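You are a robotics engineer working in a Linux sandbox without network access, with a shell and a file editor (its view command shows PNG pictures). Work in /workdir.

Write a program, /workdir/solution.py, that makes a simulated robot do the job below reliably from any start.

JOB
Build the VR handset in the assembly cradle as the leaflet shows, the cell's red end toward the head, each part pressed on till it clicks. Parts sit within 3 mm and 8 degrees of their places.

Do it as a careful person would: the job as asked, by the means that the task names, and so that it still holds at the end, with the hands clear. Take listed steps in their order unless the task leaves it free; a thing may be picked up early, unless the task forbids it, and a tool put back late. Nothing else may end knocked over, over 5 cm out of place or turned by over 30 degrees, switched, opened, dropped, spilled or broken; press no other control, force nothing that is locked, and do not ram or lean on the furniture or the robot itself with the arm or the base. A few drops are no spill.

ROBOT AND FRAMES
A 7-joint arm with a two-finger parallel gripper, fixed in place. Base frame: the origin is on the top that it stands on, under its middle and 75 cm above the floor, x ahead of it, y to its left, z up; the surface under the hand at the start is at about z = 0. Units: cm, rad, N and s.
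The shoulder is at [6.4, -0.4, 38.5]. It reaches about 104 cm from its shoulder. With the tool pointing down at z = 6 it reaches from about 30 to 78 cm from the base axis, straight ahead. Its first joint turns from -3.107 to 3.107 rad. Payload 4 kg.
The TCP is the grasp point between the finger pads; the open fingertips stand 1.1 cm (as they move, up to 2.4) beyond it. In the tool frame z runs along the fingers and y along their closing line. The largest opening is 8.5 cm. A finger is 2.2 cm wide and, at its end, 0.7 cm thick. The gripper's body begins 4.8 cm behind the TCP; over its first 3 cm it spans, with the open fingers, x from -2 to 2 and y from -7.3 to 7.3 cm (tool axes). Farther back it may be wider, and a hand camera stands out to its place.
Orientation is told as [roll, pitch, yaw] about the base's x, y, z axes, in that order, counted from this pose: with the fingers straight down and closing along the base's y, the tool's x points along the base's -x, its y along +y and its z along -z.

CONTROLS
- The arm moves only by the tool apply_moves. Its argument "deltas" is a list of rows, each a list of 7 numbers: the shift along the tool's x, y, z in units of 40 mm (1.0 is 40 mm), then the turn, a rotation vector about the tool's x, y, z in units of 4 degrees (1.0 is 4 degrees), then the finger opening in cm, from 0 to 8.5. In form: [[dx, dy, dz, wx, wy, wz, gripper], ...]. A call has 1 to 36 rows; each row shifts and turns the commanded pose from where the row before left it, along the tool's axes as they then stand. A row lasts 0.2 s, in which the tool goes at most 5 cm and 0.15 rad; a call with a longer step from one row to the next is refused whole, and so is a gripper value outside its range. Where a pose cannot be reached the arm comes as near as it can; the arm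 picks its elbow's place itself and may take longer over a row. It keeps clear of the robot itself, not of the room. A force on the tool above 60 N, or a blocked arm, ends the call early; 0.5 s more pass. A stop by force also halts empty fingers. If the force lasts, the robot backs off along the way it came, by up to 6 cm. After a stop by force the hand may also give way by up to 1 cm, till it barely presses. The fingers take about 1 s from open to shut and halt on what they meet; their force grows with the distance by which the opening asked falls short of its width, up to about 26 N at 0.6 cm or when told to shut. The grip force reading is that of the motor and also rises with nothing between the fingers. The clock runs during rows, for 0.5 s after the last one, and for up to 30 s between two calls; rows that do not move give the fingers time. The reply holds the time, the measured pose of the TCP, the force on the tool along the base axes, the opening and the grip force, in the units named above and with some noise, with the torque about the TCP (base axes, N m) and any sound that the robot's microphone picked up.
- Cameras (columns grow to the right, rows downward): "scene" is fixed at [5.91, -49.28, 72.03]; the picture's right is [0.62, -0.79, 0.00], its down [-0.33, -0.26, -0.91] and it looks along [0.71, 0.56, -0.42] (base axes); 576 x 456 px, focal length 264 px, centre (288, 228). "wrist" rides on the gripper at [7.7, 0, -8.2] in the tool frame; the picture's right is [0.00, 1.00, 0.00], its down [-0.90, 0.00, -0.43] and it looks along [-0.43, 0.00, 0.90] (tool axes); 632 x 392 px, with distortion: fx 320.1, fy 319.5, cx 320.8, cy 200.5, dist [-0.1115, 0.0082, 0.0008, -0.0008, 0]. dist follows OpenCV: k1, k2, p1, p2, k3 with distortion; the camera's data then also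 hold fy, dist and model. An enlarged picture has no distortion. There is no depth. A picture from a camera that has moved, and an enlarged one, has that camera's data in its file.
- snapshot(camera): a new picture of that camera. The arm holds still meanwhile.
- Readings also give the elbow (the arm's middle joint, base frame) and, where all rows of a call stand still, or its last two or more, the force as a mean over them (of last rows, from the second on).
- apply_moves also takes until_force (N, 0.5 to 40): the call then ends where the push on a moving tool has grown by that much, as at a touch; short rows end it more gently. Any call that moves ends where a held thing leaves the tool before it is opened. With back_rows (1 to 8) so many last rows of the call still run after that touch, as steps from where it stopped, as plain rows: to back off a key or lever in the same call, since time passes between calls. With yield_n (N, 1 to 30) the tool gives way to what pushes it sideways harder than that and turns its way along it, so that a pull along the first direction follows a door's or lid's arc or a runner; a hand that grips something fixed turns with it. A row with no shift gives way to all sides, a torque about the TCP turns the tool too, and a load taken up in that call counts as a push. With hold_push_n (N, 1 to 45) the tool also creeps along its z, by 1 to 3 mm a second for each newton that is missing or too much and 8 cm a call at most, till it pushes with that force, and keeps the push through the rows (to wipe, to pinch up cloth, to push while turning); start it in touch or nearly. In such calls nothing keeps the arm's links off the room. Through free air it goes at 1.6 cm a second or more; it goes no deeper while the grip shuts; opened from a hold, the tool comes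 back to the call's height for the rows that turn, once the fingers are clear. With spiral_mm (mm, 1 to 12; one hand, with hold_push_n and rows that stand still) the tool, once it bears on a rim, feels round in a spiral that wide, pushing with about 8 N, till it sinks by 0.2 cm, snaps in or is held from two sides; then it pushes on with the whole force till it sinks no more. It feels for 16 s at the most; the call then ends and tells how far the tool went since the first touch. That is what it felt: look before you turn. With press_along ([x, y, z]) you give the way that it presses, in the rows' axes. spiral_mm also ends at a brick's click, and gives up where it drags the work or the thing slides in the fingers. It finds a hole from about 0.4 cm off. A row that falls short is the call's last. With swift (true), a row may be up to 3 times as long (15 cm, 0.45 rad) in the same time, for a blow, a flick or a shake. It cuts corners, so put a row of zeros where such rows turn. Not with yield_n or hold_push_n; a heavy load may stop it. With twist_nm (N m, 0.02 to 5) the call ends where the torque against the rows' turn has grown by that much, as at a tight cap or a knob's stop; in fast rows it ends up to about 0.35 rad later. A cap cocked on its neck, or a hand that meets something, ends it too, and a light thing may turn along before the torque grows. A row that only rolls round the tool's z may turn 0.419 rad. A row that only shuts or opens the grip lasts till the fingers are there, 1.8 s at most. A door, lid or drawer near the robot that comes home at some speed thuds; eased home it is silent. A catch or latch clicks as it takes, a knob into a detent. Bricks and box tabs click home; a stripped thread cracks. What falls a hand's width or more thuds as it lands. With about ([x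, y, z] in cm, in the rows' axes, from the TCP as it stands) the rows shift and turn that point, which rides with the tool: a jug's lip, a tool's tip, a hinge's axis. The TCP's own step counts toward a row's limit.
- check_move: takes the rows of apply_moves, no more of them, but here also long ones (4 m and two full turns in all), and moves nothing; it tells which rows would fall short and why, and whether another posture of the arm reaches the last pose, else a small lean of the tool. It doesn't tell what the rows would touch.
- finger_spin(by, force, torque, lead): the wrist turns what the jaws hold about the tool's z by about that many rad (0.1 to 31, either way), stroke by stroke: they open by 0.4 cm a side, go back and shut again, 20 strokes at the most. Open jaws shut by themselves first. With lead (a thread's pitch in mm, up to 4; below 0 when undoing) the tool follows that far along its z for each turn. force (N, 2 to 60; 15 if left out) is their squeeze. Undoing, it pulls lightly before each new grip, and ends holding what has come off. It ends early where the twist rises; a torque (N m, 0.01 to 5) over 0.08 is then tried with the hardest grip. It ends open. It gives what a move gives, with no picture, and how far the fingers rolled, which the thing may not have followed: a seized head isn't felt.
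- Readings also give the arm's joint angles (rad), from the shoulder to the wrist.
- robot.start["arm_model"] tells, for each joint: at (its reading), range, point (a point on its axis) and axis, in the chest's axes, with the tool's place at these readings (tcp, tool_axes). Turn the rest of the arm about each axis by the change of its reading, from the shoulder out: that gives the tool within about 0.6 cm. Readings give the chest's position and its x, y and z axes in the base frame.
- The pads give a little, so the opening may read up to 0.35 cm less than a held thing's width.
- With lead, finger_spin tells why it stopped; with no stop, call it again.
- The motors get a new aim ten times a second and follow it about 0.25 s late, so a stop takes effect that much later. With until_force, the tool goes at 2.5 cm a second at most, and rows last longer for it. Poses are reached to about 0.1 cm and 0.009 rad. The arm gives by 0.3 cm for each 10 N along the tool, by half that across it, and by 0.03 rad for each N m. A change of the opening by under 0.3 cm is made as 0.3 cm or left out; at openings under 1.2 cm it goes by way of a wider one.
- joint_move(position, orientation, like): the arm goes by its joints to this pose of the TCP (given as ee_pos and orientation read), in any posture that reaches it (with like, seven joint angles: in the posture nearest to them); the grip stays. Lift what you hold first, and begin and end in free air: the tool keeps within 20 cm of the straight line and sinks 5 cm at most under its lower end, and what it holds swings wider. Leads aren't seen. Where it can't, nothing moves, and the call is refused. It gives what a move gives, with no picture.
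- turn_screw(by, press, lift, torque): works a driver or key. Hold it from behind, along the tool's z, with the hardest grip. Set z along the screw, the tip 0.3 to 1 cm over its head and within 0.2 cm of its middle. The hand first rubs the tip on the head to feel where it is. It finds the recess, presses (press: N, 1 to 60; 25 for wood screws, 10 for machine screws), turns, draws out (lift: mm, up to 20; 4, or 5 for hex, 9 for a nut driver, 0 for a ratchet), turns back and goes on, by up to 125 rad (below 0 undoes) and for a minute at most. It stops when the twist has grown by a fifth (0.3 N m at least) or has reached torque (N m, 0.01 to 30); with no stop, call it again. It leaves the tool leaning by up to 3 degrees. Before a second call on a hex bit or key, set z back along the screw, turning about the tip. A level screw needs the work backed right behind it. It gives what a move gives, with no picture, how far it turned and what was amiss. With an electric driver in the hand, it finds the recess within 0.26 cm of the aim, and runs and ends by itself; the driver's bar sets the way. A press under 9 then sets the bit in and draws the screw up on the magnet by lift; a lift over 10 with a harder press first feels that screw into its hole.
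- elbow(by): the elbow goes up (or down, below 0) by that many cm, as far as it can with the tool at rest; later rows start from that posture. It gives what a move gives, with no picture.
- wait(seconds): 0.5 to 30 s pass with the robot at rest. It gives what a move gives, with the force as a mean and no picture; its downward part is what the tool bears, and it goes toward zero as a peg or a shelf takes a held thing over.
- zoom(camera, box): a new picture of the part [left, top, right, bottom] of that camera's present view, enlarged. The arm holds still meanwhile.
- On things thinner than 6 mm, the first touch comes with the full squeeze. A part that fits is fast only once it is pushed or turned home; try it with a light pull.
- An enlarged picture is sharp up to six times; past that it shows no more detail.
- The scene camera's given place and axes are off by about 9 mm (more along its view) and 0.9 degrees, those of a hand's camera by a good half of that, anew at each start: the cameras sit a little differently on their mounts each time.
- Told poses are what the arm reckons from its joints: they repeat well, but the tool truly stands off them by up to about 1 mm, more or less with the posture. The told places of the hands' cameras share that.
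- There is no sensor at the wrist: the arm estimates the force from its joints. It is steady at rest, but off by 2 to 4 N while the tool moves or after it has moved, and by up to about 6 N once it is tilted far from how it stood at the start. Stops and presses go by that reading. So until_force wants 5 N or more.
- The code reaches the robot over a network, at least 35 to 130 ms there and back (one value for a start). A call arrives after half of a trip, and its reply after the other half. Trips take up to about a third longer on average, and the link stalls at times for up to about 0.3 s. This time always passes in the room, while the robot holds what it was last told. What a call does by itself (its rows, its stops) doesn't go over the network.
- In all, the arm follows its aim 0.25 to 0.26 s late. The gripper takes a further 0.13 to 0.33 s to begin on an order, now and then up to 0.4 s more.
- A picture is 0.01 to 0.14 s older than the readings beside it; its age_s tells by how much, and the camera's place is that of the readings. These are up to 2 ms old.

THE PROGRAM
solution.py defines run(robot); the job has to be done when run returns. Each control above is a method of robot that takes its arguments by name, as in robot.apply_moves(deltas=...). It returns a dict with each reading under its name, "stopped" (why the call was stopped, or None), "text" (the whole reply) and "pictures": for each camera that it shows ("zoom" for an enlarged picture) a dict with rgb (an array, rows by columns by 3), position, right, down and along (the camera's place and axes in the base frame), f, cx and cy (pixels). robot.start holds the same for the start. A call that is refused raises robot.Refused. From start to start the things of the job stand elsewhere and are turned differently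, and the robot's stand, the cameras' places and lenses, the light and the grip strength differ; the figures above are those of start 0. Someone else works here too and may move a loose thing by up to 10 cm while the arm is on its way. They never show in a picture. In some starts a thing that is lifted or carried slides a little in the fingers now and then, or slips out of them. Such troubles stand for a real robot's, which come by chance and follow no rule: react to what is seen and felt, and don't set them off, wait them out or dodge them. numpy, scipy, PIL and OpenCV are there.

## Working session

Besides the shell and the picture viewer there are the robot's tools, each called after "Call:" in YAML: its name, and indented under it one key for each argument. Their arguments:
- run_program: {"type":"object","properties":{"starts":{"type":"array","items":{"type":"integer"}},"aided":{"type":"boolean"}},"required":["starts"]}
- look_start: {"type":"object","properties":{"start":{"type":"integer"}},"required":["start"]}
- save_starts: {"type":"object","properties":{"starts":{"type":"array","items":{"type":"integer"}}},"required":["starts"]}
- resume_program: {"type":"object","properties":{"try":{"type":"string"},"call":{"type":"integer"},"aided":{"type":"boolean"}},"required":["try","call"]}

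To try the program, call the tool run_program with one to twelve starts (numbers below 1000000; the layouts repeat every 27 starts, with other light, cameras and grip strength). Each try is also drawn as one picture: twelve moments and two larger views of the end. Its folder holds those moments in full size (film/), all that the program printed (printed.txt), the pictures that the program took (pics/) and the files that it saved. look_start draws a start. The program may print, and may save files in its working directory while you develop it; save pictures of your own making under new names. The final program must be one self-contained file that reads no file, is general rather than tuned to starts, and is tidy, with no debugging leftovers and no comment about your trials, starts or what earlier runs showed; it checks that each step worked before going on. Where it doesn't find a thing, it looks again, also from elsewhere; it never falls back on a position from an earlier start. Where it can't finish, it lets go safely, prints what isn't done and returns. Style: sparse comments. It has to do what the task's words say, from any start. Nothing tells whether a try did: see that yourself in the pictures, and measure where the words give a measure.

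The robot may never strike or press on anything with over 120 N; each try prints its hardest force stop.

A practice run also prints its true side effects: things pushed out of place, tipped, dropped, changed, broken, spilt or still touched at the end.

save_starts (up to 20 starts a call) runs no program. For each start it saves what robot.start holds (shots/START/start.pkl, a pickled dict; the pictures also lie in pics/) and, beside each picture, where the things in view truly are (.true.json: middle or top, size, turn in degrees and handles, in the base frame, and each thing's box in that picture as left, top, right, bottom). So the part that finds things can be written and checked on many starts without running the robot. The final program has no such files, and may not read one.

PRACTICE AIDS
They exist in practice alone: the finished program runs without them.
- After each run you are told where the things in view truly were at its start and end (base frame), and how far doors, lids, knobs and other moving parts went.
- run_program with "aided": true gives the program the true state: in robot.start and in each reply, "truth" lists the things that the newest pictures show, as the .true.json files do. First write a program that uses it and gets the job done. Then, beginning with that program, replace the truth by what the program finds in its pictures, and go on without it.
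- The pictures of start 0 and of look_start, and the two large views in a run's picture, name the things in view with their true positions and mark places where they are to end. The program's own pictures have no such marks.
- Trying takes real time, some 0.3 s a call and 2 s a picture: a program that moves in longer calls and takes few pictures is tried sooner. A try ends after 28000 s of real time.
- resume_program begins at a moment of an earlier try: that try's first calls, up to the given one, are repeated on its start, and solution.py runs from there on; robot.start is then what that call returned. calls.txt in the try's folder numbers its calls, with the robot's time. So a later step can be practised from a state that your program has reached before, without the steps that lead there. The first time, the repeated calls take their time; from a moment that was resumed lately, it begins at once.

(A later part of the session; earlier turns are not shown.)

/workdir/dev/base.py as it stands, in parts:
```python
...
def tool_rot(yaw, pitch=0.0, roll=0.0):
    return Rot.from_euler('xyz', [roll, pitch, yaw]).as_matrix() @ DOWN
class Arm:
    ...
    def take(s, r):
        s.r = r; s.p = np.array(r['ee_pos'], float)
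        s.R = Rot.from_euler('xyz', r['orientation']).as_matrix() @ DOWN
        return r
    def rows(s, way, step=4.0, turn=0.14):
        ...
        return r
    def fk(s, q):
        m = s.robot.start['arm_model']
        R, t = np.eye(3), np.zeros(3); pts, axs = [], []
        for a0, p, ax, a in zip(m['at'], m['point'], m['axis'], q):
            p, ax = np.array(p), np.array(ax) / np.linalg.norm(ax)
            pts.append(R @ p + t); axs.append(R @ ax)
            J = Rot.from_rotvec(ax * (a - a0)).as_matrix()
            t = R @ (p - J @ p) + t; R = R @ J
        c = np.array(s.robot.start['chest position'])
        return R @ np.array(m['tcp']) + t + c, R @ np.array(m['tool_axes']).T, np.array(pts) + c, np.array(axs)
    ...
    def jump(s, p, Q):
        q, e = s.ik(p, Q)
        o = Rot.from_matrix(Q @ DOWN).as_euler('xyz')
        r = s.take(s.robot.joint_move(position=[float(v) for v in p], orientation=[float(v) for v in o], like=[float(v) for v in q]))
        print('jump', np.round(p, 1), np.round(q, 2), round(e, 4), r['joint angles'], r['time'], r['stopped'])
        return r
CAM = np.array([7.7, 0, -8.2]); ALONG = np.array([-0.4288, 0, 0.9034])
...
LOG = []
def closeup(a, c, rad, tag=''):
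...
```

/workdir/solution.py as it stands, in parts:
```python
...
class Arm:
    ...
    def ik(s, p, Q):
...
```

Call:
run_program:
  starts: [1]
  aided: true

```text
start 1: the program crashed; ended at 77 s after 57 calls; force stops 0; side effects: none; picture: runs/004_start1/film.png
truly, at the start (base frame, cm): lower shell middle [78.1, 16.9, 1.0], turned 23.0 degrees; circuit board middle [50.2, 5.6, 0.7], turned 43.0 degrees; square key middle [41.5, -2.3, 1.0], turned 15.0 degrees; square key middle [34.0, -5.1, 1.0], turned 19.0 degrees; face plate middle [52.4, -5.8, 0.9], turned 24.0 degrees; thumb cap middle [53.8, 20.3, 0.8], turned -36.0 degrees; battery cell middle [41.5, 5.0, 0.7], turned -31.0 degrees; battery cover middle [71.0, -3.8, 0.8], turned 160.0 degrees; leaflet middle [67.6, 30.6, 14.2], turned 1.0 degrees; parts rest middle [26.5, 6.5, 0.8], turned 0.0 degrees
truly, at the end (base frame, cm): lower shell middle [78.1, 16.9, 1.0], turned 23.0 degrees; circuit board middle [50.2, 5.6, 0.7], turned 43.0 degrees; square key middle [41.5, -2.3, 1.0], turned 15.0 degrees; square key middle [34.0, -5.1, 1.0], turned 19.0 degrees; face plate middle [52.4, -5.8, 0.9], turned 24.0 degrees; thumb cap middle [53.8, 20.3, 0.8], turned -36.0 degrees; battery cell middle [41.5, 5.0, 0.7], turned -31.0 degrees; battery cover middle [71.0, -3.8, 0.8], turned 160.0 degrees; leaflet middle [67.6, 30.6, 14.2], turned 1.0 degrees; parts rest middle [26.5, 6.5, 0.8], turned 0.0 degrees; blue binder middle [91.5, 13.5, 9.2], turned 0.0 degrees; green binder middle [95.9, 13.5, 9.2], turned 0.0 degrees
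jump [50 -5 35] [-0.12  0.37 -0.    1.59  0.    1.19  0.12] 0.0001 [-0.115, 0.37, 0.002, 1.585, 0.0, 1.19, 0.119] 8.0 None
time: 8.0
ee_pos: [49.95, -5.02, 35.0]
orientation: [0.0, -0.003, -3.141]
wrist_force: [0.7, 1.4, -0.3]
torque: [-0.24, 0.33, -0.07]
gripper_width: 8.51
gripper_force: 0.0
joint angles: [-0.115, 0.37, 0.002, 1.585, 0.0, 1.19, 0.119]
elbow: [21.01, -2.31, 77.71]
chest position: [0.02, -0.0, 38.47]
chest axes: [[1.0, 0.0, 0.0], [0.0, 1.0, 0.0], [0.0, 0.0, 1.0]]
jump [67  5 22] [-0.3   1.03 -0.08  1.07 -0.67  1.33 -1.06] 0.0 [-0.293, 1.026, -0.079, 1.068, -0.674, 1.332, -1.059] 12.2 None
dict_keys(['stopped', 'text', '4.27 times; it has an f, cx and cy of its own', 'truth', 'pictures'])
jump [50 -5 30] [-0.12  0.42 -0.    1.68  0.    1.04  0.12] 0.0 [-0.126, 0.421, -0.017, 1.682, 0.01, 1.037, 0.101] 17.4 None
Traceback (most recent call last):
  File "solution.py", line 96, in run
    closeup(a,c,rad,n)
    ~~~~~~~^^^^^^^^^^^
  File "solution.py", line 76, in closeup
    r = a.robot.zoom(camera='wrist', box=box)
Refused: -6 is not a number from 0 to 392
```

```bash
cd /workdir; cat > dev/mont.py <<'EOF'
import sys, cv2, numpy as np, os
# mont.py out cols width files...
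out, cols, w = sys.argv[1], int(sys.argv[2]), int(sys.argv[3]); fs = sys.argv[4:]
ims = []
h = None
for f in fs:
    im = cv2.imread(f)
    if h is None: h = int(round(im.shape[0] * w / im.shape[1]))
    s = min(w / im.shape[1], h / im.shape[0])
    im = cv2.resize(im, None, fx=s, fy=s, interpolation=cv2.INTER_AREA if s < 1 else cv2.INTER_CUBIC)[:h, :w]
    c = np.zeros((h, w, 3), np.uint8); c[:im.shape[0], :im.shape[1]] = im
    cv2.putText(c, os.path.basename(f)[:-4], (3, 14), 0, 0.45, (0, 255, 255), 1)
    ims.append(c)
while len(ims) % cols: ims.append(np.zeros_like(ims[0]))
cv2.imwrite(out, np.vstack([np.hstack(ims[i:i + cols]) for i in range(0, len(ims), cols)]))
EOF
ls runs/004_start1/pics/*.png | tr '\n' ' ' | sed 's#runs/004_start1/pics/##g'; P=runs/004_start1/pics; python3 dev/mont.py view/a.png 3 632 $P/00{5,8}_zoom.png $P/01{1,4}_zoom.png $P/00{4,7}_zoom.png $P/01{0,3}_zoom.png $P/00{3,6,9}_zoom.png $P/012_zoom.png
```

```text
000_scene.png 000_wrist.png 004_zoom.png 005_zoom.png 006_zoom.png 007_zoom.png 008_zoom.png 009_zoom.png 010_zoom.png 011_zoom.png 012_zoom.png 013_zoom.png 014_zoom.png 016_zoom.png 021_zoom.png 025_zoom.png 028_zoom.png 032_zoom.png 035_zoom.png 039_zoom.png 043_zoom.png 046_zoom.png 050_zoom.png 054_zoom.png 057_zoom.png 061_zoom.png 064_zoom.png [ WARN:0@0.061] global loadsave.cpp:275 findDecoder imread_('runs/004_start1/pics/003_zoom.png'): can't open/read file: check file path/integrity
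Traceback (most recent call last):
  File "/workdir/dev/mont.py", line 9, in <module>
    s = min(w / im.shape[1], h / im.shape[0])
                ^^^^^^^^
AttributeError: 'NoneType' object has no attribute 'shape'
```

View /workdir/view/a.png

```text
The path /workdir/view/a.png does not exist. Please provide a valid path.
```

```bash
cd /workdir; P=runs/004_start1/pics; python3 dev/mont.py view/a.png 3 632 $P/{009,012,016,005,008,011,014,004,007,010,013}_zoom.png;  python3 dev/mont.py view/b.png 3 632 $P/0{21,25,28,32,35,39,43,46,50,54,57,61,64}_zoom.png
```

```text
(no output)
```

View /workdir/view/a.png

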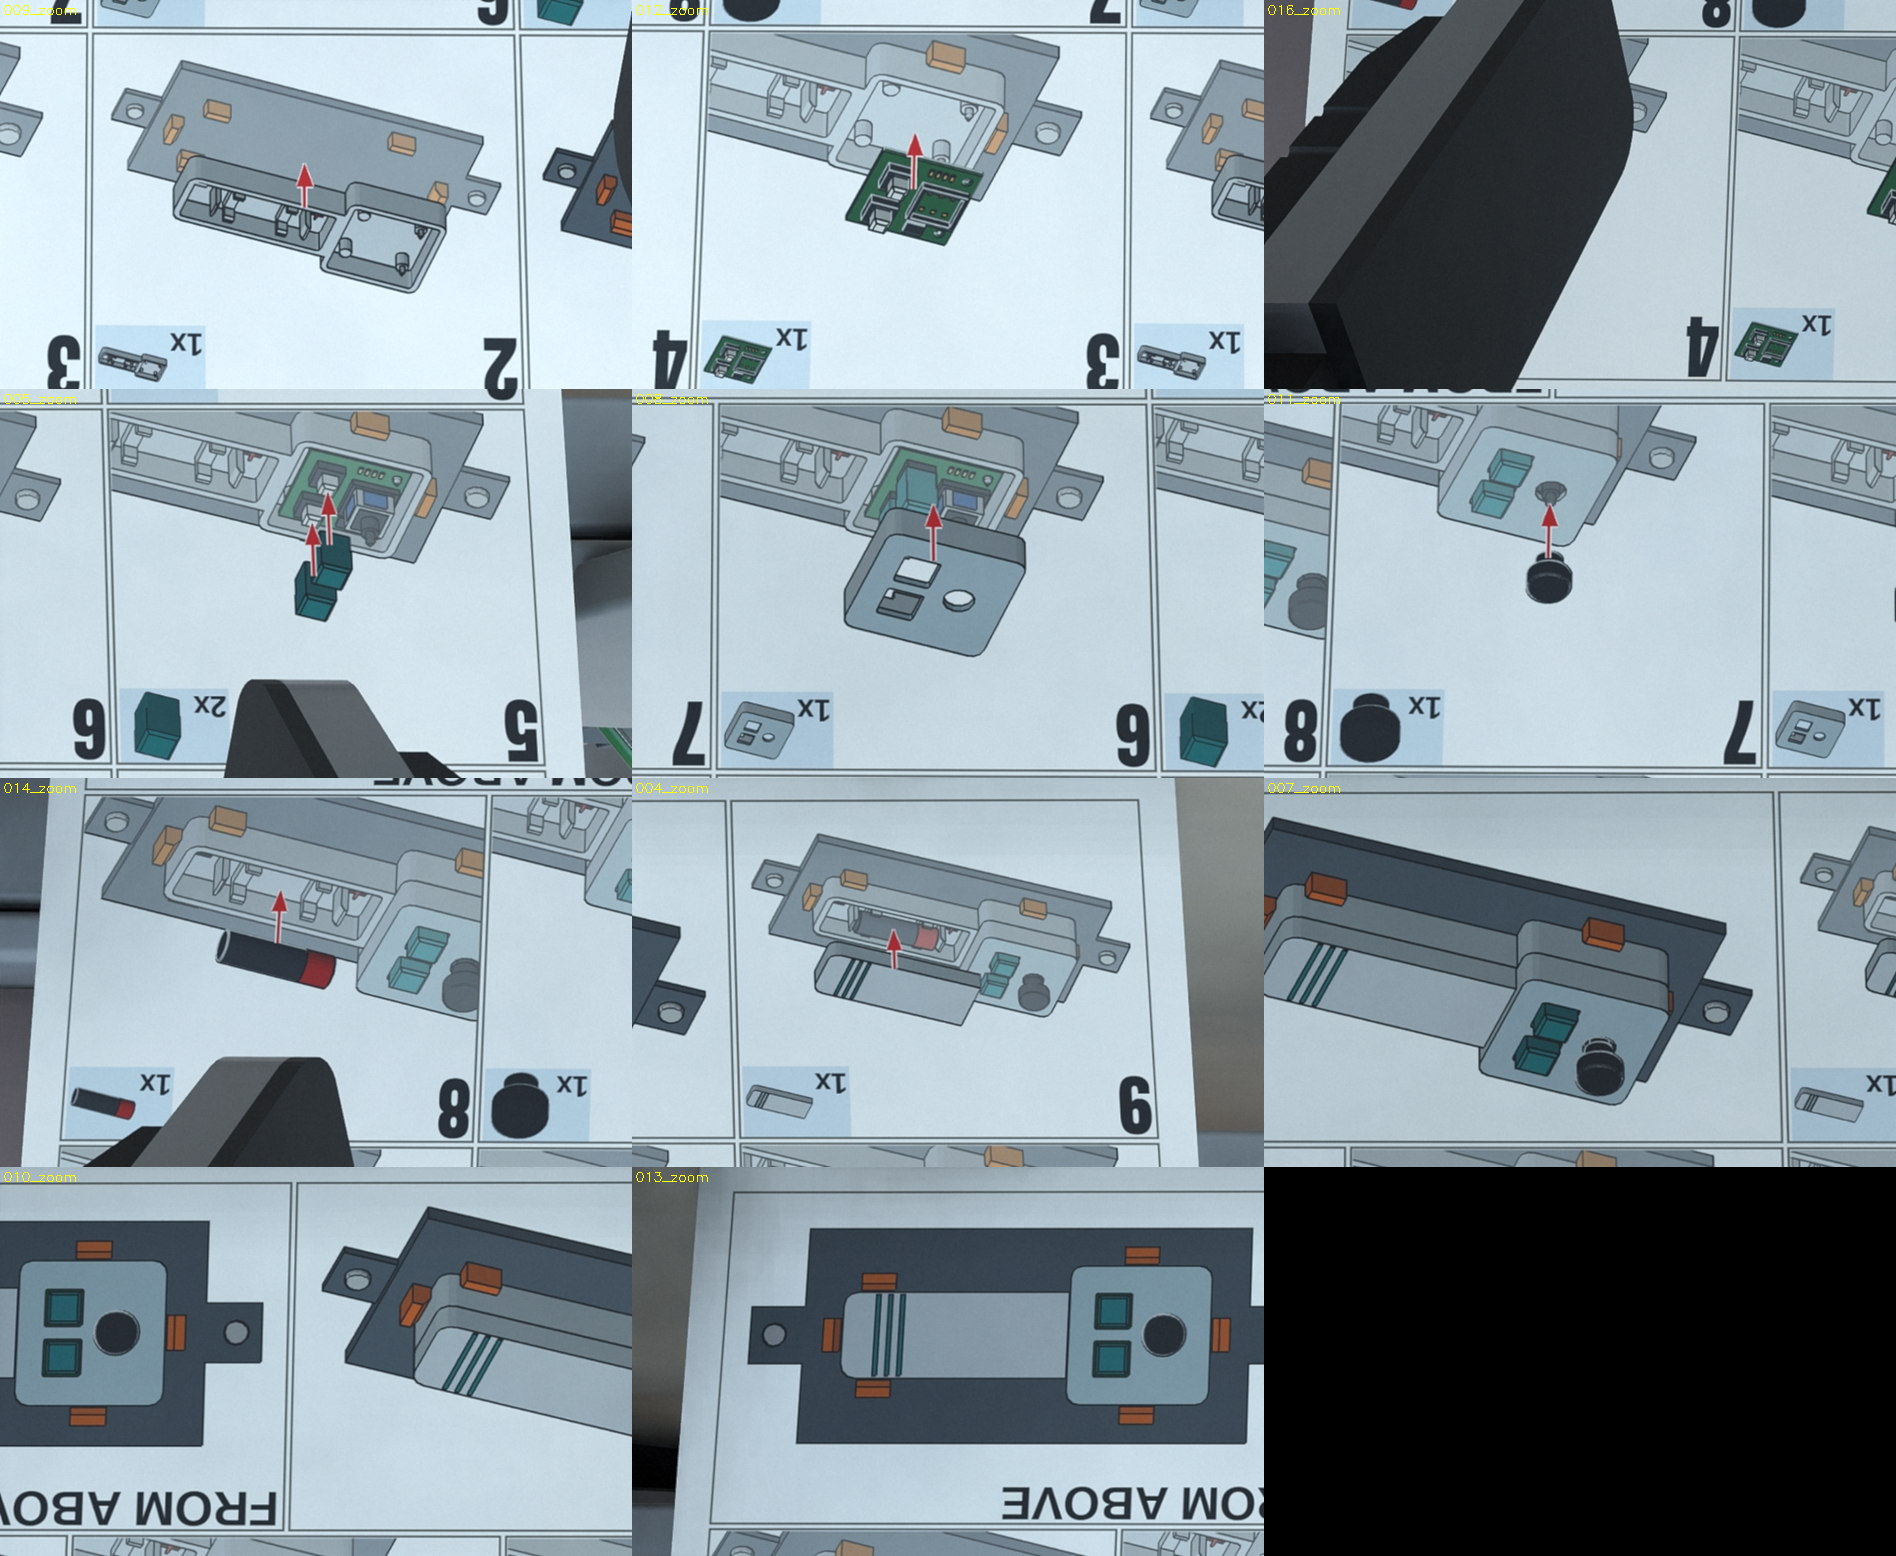

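View /workdir/view/b.png

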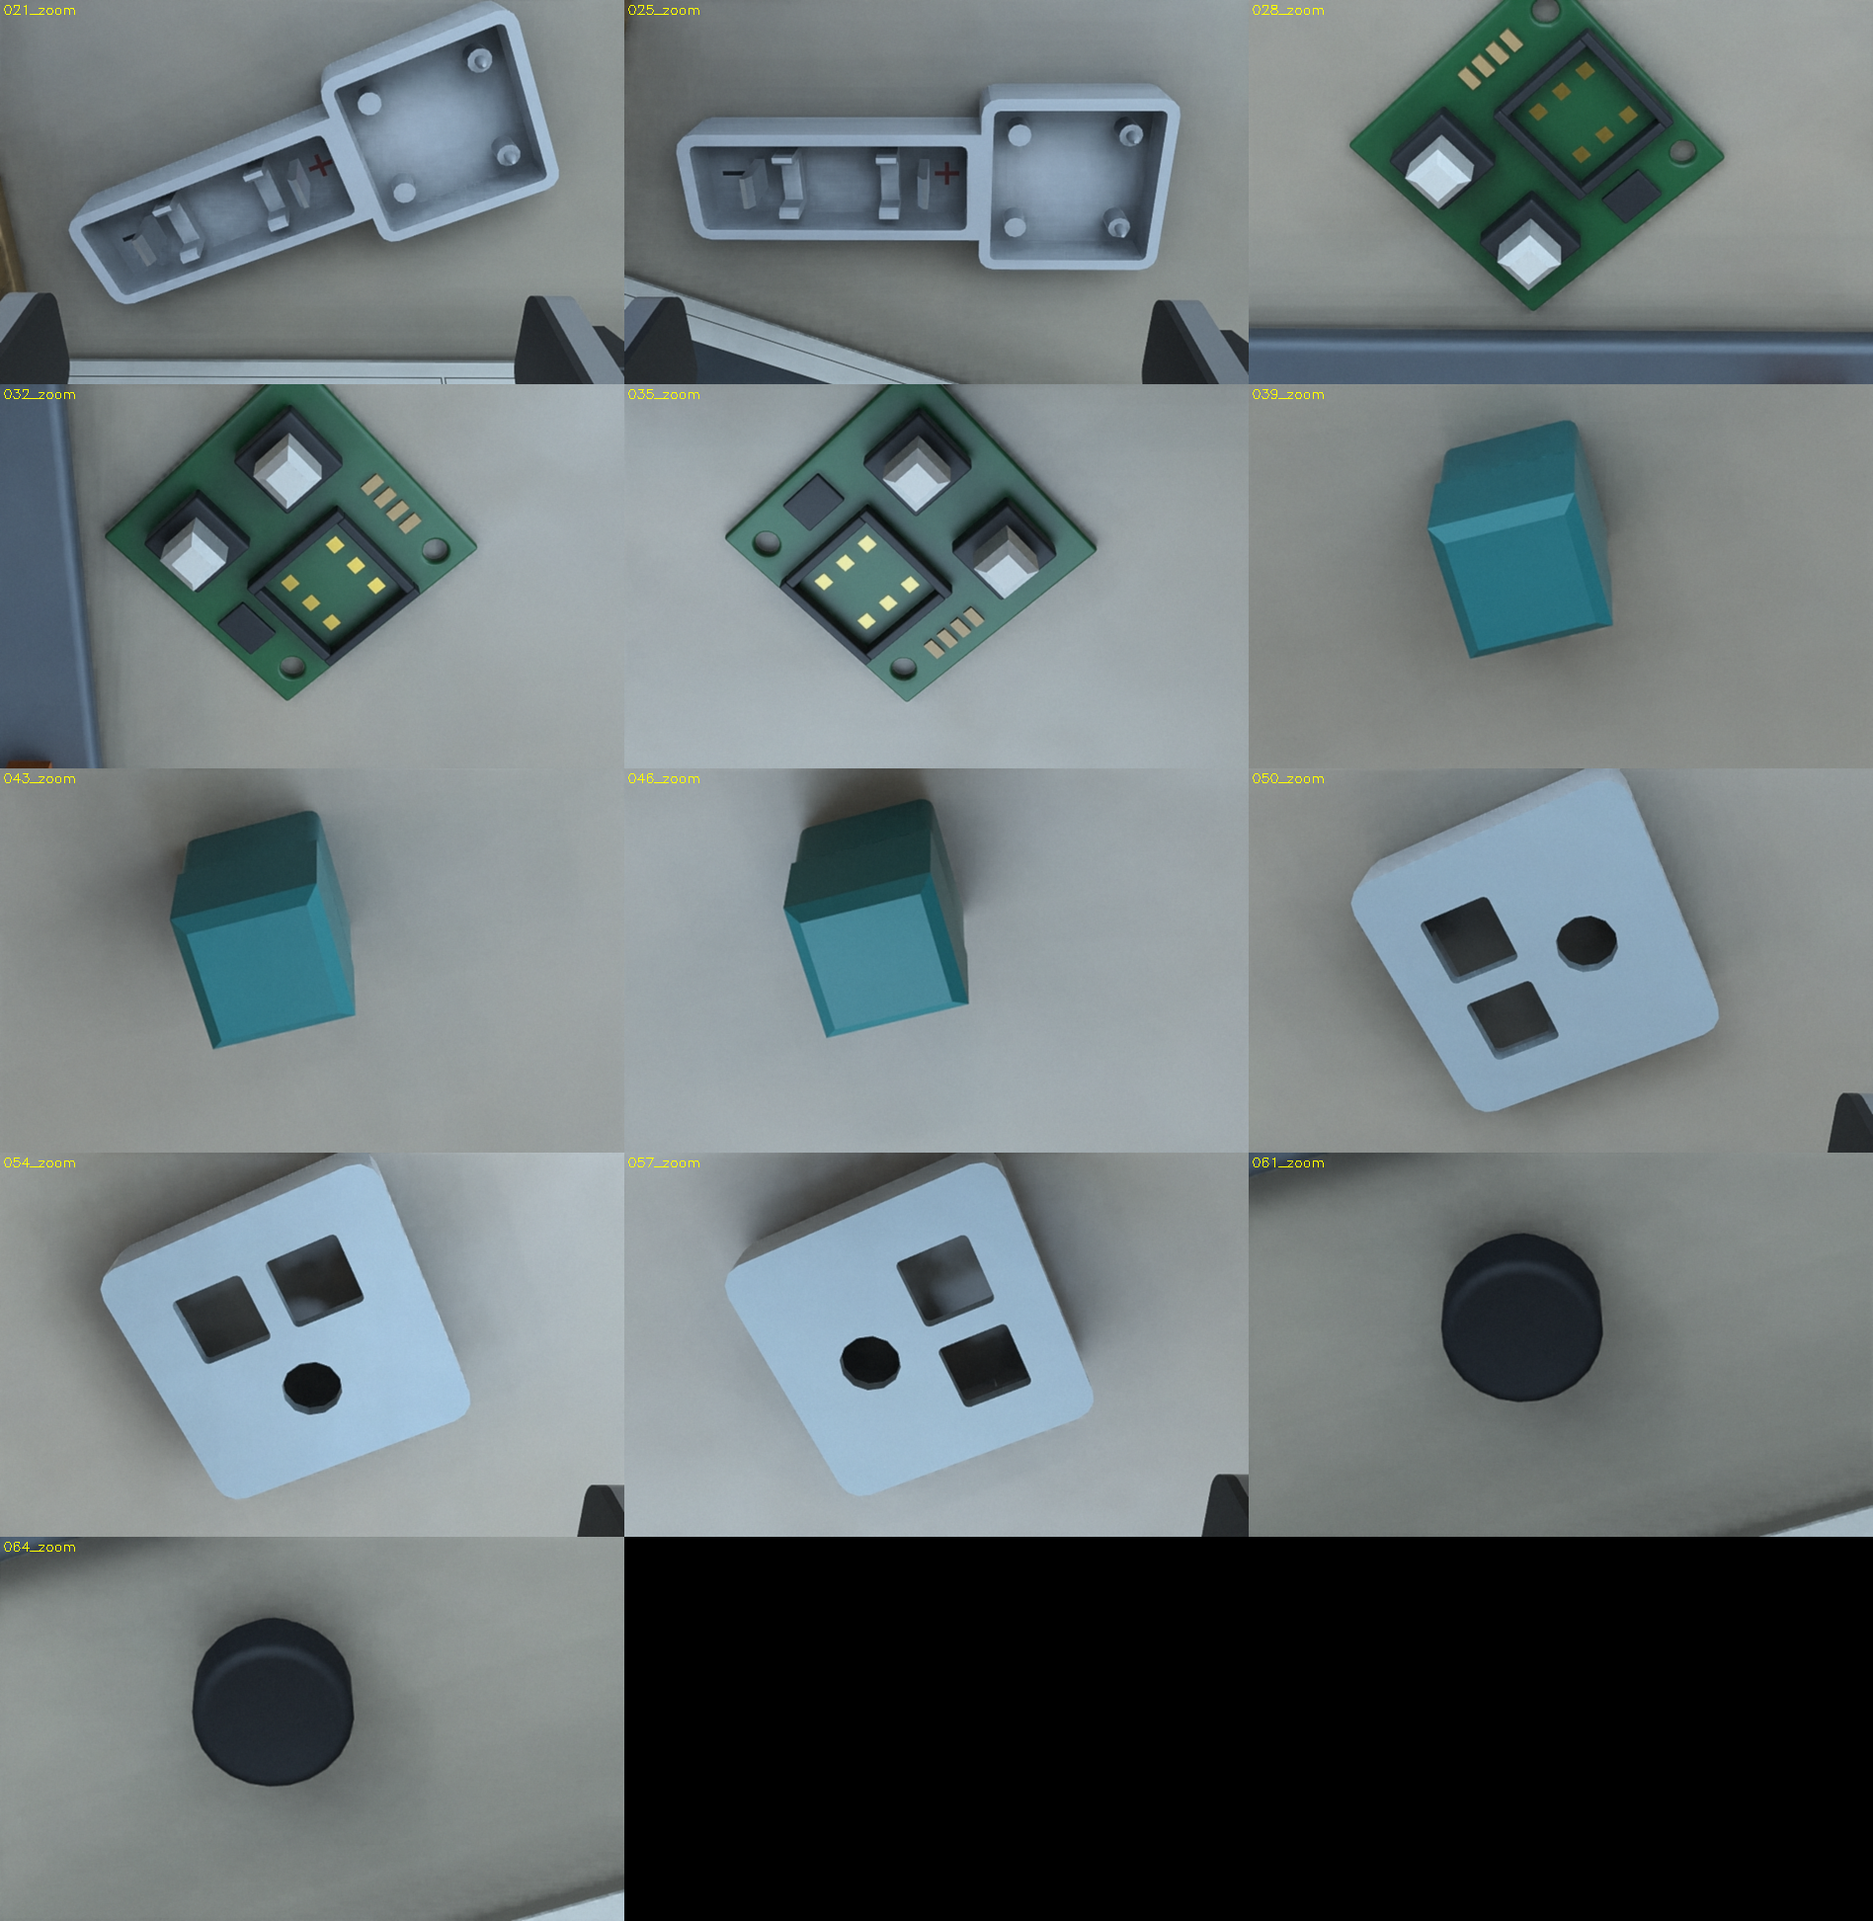

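```bash
cd /workdir
python3 - <<'EOF'
s=open('/workdir/dev/base.py').read()
s=s.replace("    def fk(s, q):","""    def split(s, p, R):
        z = -R[:, 2]; ax = np.cross([0, 0, 1], z); n = np.linalg.norm(ax)
        t = ax / n * math.atan2(n, z[2]) if n > 1e-9 else np.zeros(3)
        Y = Rot.from_rotvec(-t).as_matrix() @ R
        az = math.atan2(p[1], p[0] - 6)
        return az + (math.atan2(-Y[1, 0], -Y[0, 0]) - az) % (2 * math.pi), t
    def glide(s, *way, step=4.0, **kw):
        p = s.p; y, t = s.split(p, s.R); pts = []
        for q, Q in way:
            q = np.array(q, float); y2, t2 = s.split(q, Q)
            n = max(1, math.ceil(np.linalg.norm(q - p) / step), math.ceil((abs(y2 - y) + np.linalg.norm(t2 - t)) / .135))
            for u in np.arange(1, n + 1) / n:
                pts.append((p + u * (q - p), Rot.from_rotvec(t + u * (t2 - t)).as_matrix() @ tool_rot(y + u * (y2 - y))))
            p, y, t = q, y2, t2
        for i in range(0, len(pts), 33):
            r = s.take(s.robot.apply_moves(deltas=s.rows(pts[i:i + 33], 4.8, .149), **kw))
            if r['stopped'] or 'out of reach' in r['text']: print('STOP', r['text']); break
        return r
    def fk(s, q):""")
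open('/workdir/dev/base.py','w').write(s)
EOF
cat dev/base.py > solution.py; cat >> solution.py <<'EOF'
def run(robot):
    a = Arm(robot); pi = math.pi
    a.jump([50,-5,35], tool_rot(math.pi))
    V4 = [(pi/2,0),(pi,0),(1.5*pi,0),(pi,0.44),(pi/2,-0.7),(2.2,-0.7)]
    parts = [('cradle',[51.5,13.5,0.6],8,28,V4[:2]+V4[3:5]+[(1.2*pi,0),(1.0,0)]),('cradleH',[45,13.5,0.6],4.5,19,V4[:2]+V4[3:5]),('cradleT',[58,13.5,0.6],4.5,19,V4[:2]+V4[3:5]),
      ('shell',[78.1,16.9,1.0],6,20,[(pi/2,0),(2.3,0),(1.2,0),(2.0,.3),(2,-.5)]),('board',[50.2,5.6,0.7],3.6,18,V4),('key',[41.5,-2.3,1],2,18,V4),('plate',[52.4,-5.8,0.9],4.5,18,V4),
      ('cap',[53.8,20.3,0.8],2,18,V4[:2]+V4[4:]+[(pi/2,-.85)]),('cell',[41.5,5,.7],3,18,V4),('cover',[71,-3.8,.8],5,19,V4[:4]+[(1.2,-.7),(1.6*pi,-.7)]),('rest',[26.5,6.5,.8],6,26,[(pi,0),(pi,-.3)]),('module',[18.1,24,1.2],2.2,21,[(2.2,0),(pi,0),(pi,.3),(pi,-.6),(2.6,-.6)])]
    try:
      for n,c,rad,dist,views in parts:
        for yaw,pitch in views:
            Q = tool_rot(yaw,pitch)
            p = np.array(c) - Q @ (CAM + ALONG*(dist+(4 if pitch<-.4 else 0)+(6 if pitch<-.8 else 0)))
            r=a.glide((a.p+[0,0,4],a.R),(p+[0,0,4],Q),(p,Q))
            print(n,np.round(a.p-p,2),np.round(Rot.from_matrix(a.R@Q.T).as_rotvec(),3),r['joint angles'],r['wrist_force'],end=' ')
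            a.take(robot.wait(seconds=0.5)); print(np.round(a.p-p,2))
            closeup(a,c,rad,n)
            if n=='shell':
                for d in (-4.6,0.5,4.5): closeup(a,np.array(c)+[d*.92,d*.39,0],3.6,n)
      for p,yaw in [([35,0,40],pi),([40,15,40],pi),([35,15,40],pi/2),([60,0,35],pi/2),([70,0,35],1.2)]:
        a.glide((a.p+[0,0,4],a.R),(p,tool_rot(yaw))); a.take(robot.wait(seconds=0.5))
        r=robot.snapshot(camera='wrist'); LOG.append(dict(tag='wide',pic=r['pictures']['wrist'],p=a.p,R=a.R,truth=r.get('truth')))
    finally:
        pickle.dump(LOG, open('log.pkl','wb'))
EOF
```

```text
(no output)
```

Call:
run_program:
  starts: [1]
  aided: true

```text
start 1: the program crashed; ended at 126 s after 112 calls; force stops 0; side effects: none; picture: runs/005_start1/film.png
truly, at the start (base frame, cm): lower shell middle [78.1, 16.9, 1.0], turned 23.0 degrees; circuit board middle [50.2, 5.6, 0.7], turned 43.0 degrees; square key middle [41.5, -2.3, 1.0], turned 15.0 degrees; square key middle [34.0, -5.1, 1.0], turned 19.0 degrees; face plate middle [52.4, -5.8, 0.9], turned 24.0 degrees; thumb cap middle [53.8, 20.3, 0.8], turned -36.0 degrees; battery cell middle [41.5, 5.0, 0.7], turned -31.0 degrees; battery cover middle [71.0, -3.8, 0.8], turned 160.0 degrees; leaflet middle [67.6, 30.6, 14.2], turned 1.0 degrees; parts rest middle [26.5, 6.5, 0.8], turned 0.0 degrees
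truly, at the end (base frame, cm): lower shell middle [78.1, 16.9, 1.0], turned 23.0 degrees; circuit board middle [50.2, 5.6, 0.7], turned 43.0 degrees; square key middle [41.5, -2.3, 1.0], turned 15.0 degrees; square key middle [34.0, -5.1, 1.0], turned 19.0 degrees; face plate middle [52.4, -5.8, 0.9], turned 24.0 degrees; thumb cap middle [53.8, 20.3, 0.8], turned -36.0 degrees; battery cell middle [41.5, 5.0, 0.7], turned -31.0 degrees; battery cover middle [71.0, -3.8, 0.8], turned 160.0 degrees; leaflet middle [67.6, 30.6, 14.2], turned 1.0 degrees; blue binder middle [91.5, 13.5, 9.2], turned 0.0 degrees; green binder middle [95.9, 13.5, 9.2], turned 0.0 degrees; orange binder middle [100.3, 13.5, 9.2], turned 0.0 degrees; red binder middle [104.7, 13.5, 9.2], turned 0.0 degrees; purple binder middle [109.1, 13.5, 9.2], turned 0.0 degrees
, 55.6]
out of reach, approached as far as the arm can: row 1 (row 1: joint 4 at its end (1 is at the shoulder); short by 3.1 cm and 0.0 rad)
joints allow a turn about the tool's z of: [1.222, -4.712]
chest position: [0.02, -0.0, 38.47]
chest axes: [[1.0, 0.0, 0.0], [0.0, 1.0, 0.0], [0.0, 0.0, 1.0]]
key [33.57 26.4  27.49] [-0.659 -0.087 -0.032] [0.204, 1.154, -0.129, 0.045, 0.105, 1.845, -1.787] [-0.7, 1.2, 0.2] [33.57 26.4  27.48]
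STOP time: 122.7
ee_pos: [74.95, 15.21, 36.95]
orientation: [-0.096, -0.041, 1.573]
wrist_force: [0.0, 0.2, 0.2]
torque: [-0.03, 0.09, -0.11]
gripper_width: 8.51
gripper_force: 0.0
joint angles: [0.206, 1.155, -0.127, 0.021, 0.105, 1.864, -1.785]
elbow: [43.79, 7.3, 55.49]
out of reach, approached as far as the arm can: row 1 (row 1: joint 4 at its end (1 is at the shoulder); short by 3.3 cm and 0.0 rad)
joints allow a turn about the tool's z of: [1.222, -4.712]
chest position: [0.02, -0.0, 38.47]
chest axes: [[1.0, 0.0, 0.0], [0.0, 1.0, 0.0], [0.0, 0.0, 1.0]]
key [28.24 24.66 28.14] [-0.608 -0.296 -0.639] [0.206, 1.155, -0.127, 0.021, 0.105, 1.864, -1.785] [0.0, 0.2, 0.2] [28.24 24.66 28.13]
STOP time: 125.1
ee_pos: [74.79, 15.2, 37.49]
orientation: [-0.1, -0.042, 1.573]
wrist_force: [0.2, 0.0, -0.6]
torque: [0.07, 0.28, 0.02]
gripper_width: 8.51
gripper_force: 0.0
joint angles: [0.206, 1.147, -0.126, 0.021, 0.105, 1.869, -1.785]
elbow: [43.59, 7.3, 55.9]
out of reach, approached as far as the arm can: row 1 (row 1: joint 4 at its end (1 is at the shoulder); short by 3.4 cm and 0.0 rad)
joints allow a turn about the tool's z of: [1.222, -4.712]
chest position: [0.02, -0.0, 38.47]
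chest axes: [[1.0, 0.0, 0.0], [0.0, 1.0, 0.0], [0.0, 0.0, 1.0]]
plate [22.39 21.02 28.53] [ 0.042 -0.1    0.   ] [0.206, 1.147, -0.126, 0.021, 0.105, 1.869, -1.785] [0.2, 0.0, -0.6] [22.4  21.02 28.53]
Traceback (most recent call last):
  File "solution.py", line 112, in run
    closeup(a,c,rad,n)
    ~~~~~~~^^^^^^^^^^^
  File "solution.py", line 94, in closeup
    r = a.robot.zoom(camera='wrist', box=box)
Refused: -18 is not a number from 0 to 392
```

```bash
cd /workdir; head -19 runs/005_start1/printed.txt | cut -c1-200; 
python3 - <<'EOF'
s=open('/workdir/solution.py').read()
s=s.replace("r=a.glide((a.p+[0,0,4],a.R),(p+[0,0,4],Q),(p,Q))","""if n.startswith('cradle') or a.ik(p+[0,0,1],Q)[1]>1e-3: continue
            up=lambda p: np.r_[p[:2],max(p[2],10)]
            r=a.glide((up(a.p),a.R),(up(p),Q),(p,Q))""")
s=s.replace("print(n,np.round(a.p-p,2)","#").replace("; print(np.round(a.p-p,2))","").replace("a.glide((a.p+[0,0,4],a.R),(p,tool_rot(yaw)))","a.glide((np.r_[a.p[:2],max(a.p[2],20)],a.R),(p,tool_rot(yaw)))")
open('/workdir/solution.py','w').write(s)
EOF
```

```text
jump [50 -5 35] [-0.12  0.37 -0.    1.59  0.    1.19  0.12] 0.0001 [-0.115, 0.37, 0.002, 1.585, 0.0, 1.19, 0.119] 8.0 None
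cradle [0.15 0.03 0.06] [-0.002 -0.002 -0.004] [0.384, 0.656, 0.281, 1.765, -0.246, 0.754, -1.553] [-1.9, 1.7, 0.7] [ 0.11 -0.01  0.03]
cradle [0.01 0.08 0.03] [0.003 0.003 0.006] [0.197, 0.742, -0.106, 1.56, 0.091, 0.846, -0.332] [-0.6, 0.2, 0.6] [-0.05  0.05 -0.01]
cradle [0.03 0.02 0.06] [ 0.002 -0.005 -0.003] [0.735, 0.527, 0.398, 2.276, 0.442, -0.042, -0.874] [-1.8, -0.3, -0.5] [ 0.05 -0.01  0.06]
cradle [ 0.   -0.   -0.05] [0.003 0.003 0.001] [-0.777, 1.037, -0.48, 1.588, -0.269, 0.923, -0.925] [-0.6, 1.0, 1.8] [ 0.01 -0.    0.  ]
cradle [-0.04  0.07 -0.08] [-0.003  0.001  0.   ] [-0.061, 0.852, -0.661, 1.55, 0.604, 0.956, -0.166] [0.7, 1.0, -0.3] [-0.04  0.06 -0.08]
cradle [ 0.08 -0.07 -0.03] [ 0.003 -0.002  0.002] [0.234, 0.614, 0.023, 1.838, -0.024, 0.688, -2.335] [-0.4, 1.9, -0.3] [ 0.05 -0.09 -0.03]
cradleH [-0.02  0.05 -0.1 ] [-0.     0.002  0.003] [0.26, 0.756, -0.086, 1.979, 0.145, 0.415, -2.025] [-0.3, 1.0, 2.0] [-0.02 -0.   -0.03]
cradleH [-0.04  0.08 -0.08] [-0.002  0.003 -0.004] [0.026, 0.819, -0.445, 1.95, 0.675, 0.531, -0.951] [-0.4, 0.1, 0.4] [-0.06  0.06 -0.03]
cradleH [0.16 0.01 0.08] [0.006 0.002 0.001] [1.119, 0.962, 0.838, 2.489, 0.691, -0.635, -1.346] [0.0, 1.7, 1.1] [ 0.06 -0.09 -0.02]
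cradleH [0.03 0.04 0.02] [0.001 0.    0.005] [-0.82, 1.096, -0.641, 1.915, -0.147, 0.546, -1.028] [-0.3, 0.3, 1.3] [0.03 0.06 0.05]
cradleT [-0.02 -0.09  0.03] [ 0.002 -0.005 -0.005] [0.211, 0.906, -0.051, 1.532, 0.061, 0.7, -1.866] [1.0, -0.4, -0.4] [-0.03 -0.13  0.02]
cradleT [ 0.01  0.06 -0.01] [-0.007  0.007  0.002] [0.012, 0.977, -0.433, 1.48, 0.508, 0.806, -0.632] [-0.9, 1.3, 0.8] [0.02 0.05 0.02]
cradleT [0.05 0.02 0.05] [ 0.005 -0.002 -0.004] [0.693, 0.855, 0.471, 2.105, 0.764, -0.244, -1.232] [0.0, 0.8, -0.1] [ 0.04 -0.03 -0.  ]
cradleT [ 0.02 -0.05 -0.01] [ 0.    -0.003  0.003] [-0.75, 1.297, -0.873, 1.457, 0.232, 0.82, -1.431] [0.8, 0.5, 1.3] [-0.04  0.01 -0.03]
STOP time: 79.3
ee_pos: [77.65, 15.75, 14.73]
orientation: [-0.004, -0.019, 1.574]
wrist_force: [-1.5, 1.5, -0.4]
```

Call:
run_program:
  starts: [1]
  aided: true

```text
start 1: the program ran to its end; ended at 220 s after 140 calls; force stops 0; side effects: none; picture: runs/006_start1/film.png
truly, at the start (base frame, cm): lower shell middle [78.1, 16.9, 1.0], turned 23.0 degrees; circuit board middle [50.2, 5.6, 0.7], turned 43.0 degrees; square key middle [41.5, -2.3, 1.0], turned 15.0 degrees; square key middle [34.0, -5.1, 1.0], turned 19.0 degrees; face plate middle [52.4, -5.8, 0.9], turned 24.0 degrees; thumb cap middle [53.8, 20.3, 0.8], turned -36.0 degrees; battery cell middle [41.5, 5.0, 0.7], turned -31.0 degrees; battery cover middle [71.0, -3.8, 0.8], turned 160.0 degrees; leaflet middle [67.6, 30.6, 14.2], turned 1.0 degrees; parts rest middle [26.5, 6.5, 0.8], turned 0.0 degrees
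truly, at the end (base frame, cm): lower shell middle [78.1, 16.9, 1.0], turned 23.0 degrees; circuit board middle [50.2, 5.6, 0.7], turned 43.0 degrees; stick module middle [18.1, 24.0, 1.2], turned 175.0 degrees; square key middle [41.5, -2.3, 1.0], turned 15.0 degrees; square key middle [34.0, -5.1, 1.0], turned 19.0 degrees; face plate middle [52.4, -5.8, 0.9], turned 24.0 degrees; thumb cap middle [53.8, 20.3, 0.8], turned -36.0 degrees; battery cell middle [41.5, 5.0, 0.7], turned -31.0 degrees; battery cover middle [71.0, -3.8, 0.8], turned 160.0 degrees; blue binder middle [91.5, 13.5, 9.2], turned 0.0 degrees; leaflet middle [67.6, 30.6, 14.2], turned 1.0 degrees; green binder middle [95.9, 13.5, 9.2], turned 0.0 degrees; orange binder middle [100.3, 13.5, 9.2], turned 0.0 degrees
jump [50 -5 35] [-0.12  0.37 -0.    1.59  0.    1.19  0.12] 0.0001 [-0.115, 0.37, 0.002, 1.585, 0.0, 1.19, 0.119] 8.0 None
```

```bash
cd /workdir; cat > dev/data.py <<'EOF'
import pickle, numpy as np, cv2
L=[l for l in pickle.load(open('/workdir/runs/005_start1/log.pkl','rb')) if l['tag'].startswith('cradle')]+pickle.load(open('/workdir/runs/006_start1/log.pkl','rb'))
def mont(ims,out,cols,w=632,names=None):
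    h=int(w*392/632); o=[]
    for i,im in enumerate(ims):
        s=min(w/im.shape[1],h/im.shape[0]); im=cv2.resize(im,None,fx=s,fy=s,interpolation=cv2.INTER_AREA if s<1 else cv2.INTER_CUBIC)[:h,:w]
        c=np.zeros((h,w,3),np.uint8); c[:im.shape[0],:im.shape[1]]=im[:,:,::-1]
        cv2.putText(c,str(names[i] if names is not None else i),(3,14),0,.5,(0,255,255),1); o.append(c)
    while len(o)%cols:o.append(o[0]*0)
    cv2.imwrite(out,np.vstack([np.hstack(o[i:i+cols]) for i in range(0,len(o),cols)]))
EOF
cd dev; python3 -c "
from data import *
print([(i,l['tag']) for i,l in enumerate(L)])
for l in L[::8]:
    p=l['pic']; print(np.round(l['R'].T@(p['position']-l['p']),3), np.round(l['R'].T@p['along'],4),np.round(l['R'].T@p['right'],4))
ids=[i for i,l in enumerate(L) if l['tag'] in('module','wide','rest') or (l['R'][2,2]>-.9)]+[0,1]
mont([L[i]['pic']['rgb'] for i in ids],'../view/a.png',5,400,ids)
"
```

```text
[(0, 'cradle'), (1, 'cradle'), (2, 'cradle'), (3, 'cradle'), (4, 'cradle'), (5, 'cradle'), (6, 'cradleH'), (7, 'cradleH'), (8, 'cradleH'), (9, 'cradleH'), (10, 'cradleT'), (11, 'cradleT'), (12, 'cradleT'), (13, 'cradleT'), (14, 'shell'), (15, 'shell'), (16, 'shell'), (17, 'shell'), (18, 'board'), (19, 'board'), (20, 'board'), (21, 'board'), (22, 'board'), (23, 'board'), (24, 'key'), (25, 'key'), (26, 'key'), (27, 'key'), (28, 'key'), (29, 'plate'), (30, 'plate'), (31, 'plate'), (32, 'plate'), (33, 'plate'), (34, 'plate'), (35, 'cap'), (36, 'cap'), (37, 'cap'), (38, 'cap'), (39, 'cap'), (40, 'cell'), (41, 'cell'), (42, 'cell'), (43, 'cell'), (44, 'cell'), (45, 'cover'), (46, 'cover'), (47, 'cover'), (48, 'cover'), (49, 'cover'), (50, 'cover'), (51, 'rest'), (52, 'rest'), (53, 'module'), (54, 'module'), (55, 'module'), (56, 'module'), (57, 'wide'), (58, 'wide'),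 (59, 'wide'), (60, 'wide'), (61, 'wide')]
[ 7.626  0.    -8.165] [-4.294e-01  2.000e-04  9.031e-01] [-8.e-04  1.e+00 -6.e-04]
[ 7.688 -0.047 -8.189] [-0.4298  0.0012  0.9029] [ 2.0e-04  1.0e+00 -1.4e-03]
[ 7.656 -0.014 -8.167] [-4.302e-01  3.000e-04  9.027e-01] [ 5.e-04  1.e+00 -1.e-04]
[ 7.629  0.01  -8.168] [-0.4289 -0.      0.9034] [-4.e-04  1.e+00 -2.e-04]
[ 7.707 -0.035 -8.176] [-0.4308  0.0018  0.9025] [ 0.0012  1.     -0.0014]
[ 7.65e+00 -1.00e-03 -8.16e+00] [-4.291e-01 -2.000e-04  9.032e-01] [-9.e-04  1.e+00 -2.e-04]
[ 7.707 -0.067 -8.176] [-0.4311  0.0021  0.9023] [ 0.      1.     -0.0023]
[ 7.63  -0.031 -8.17 ] [-4.286e-01  9.000e-04  9.036e-01] [-0.0012  1.     -0.0015]
```

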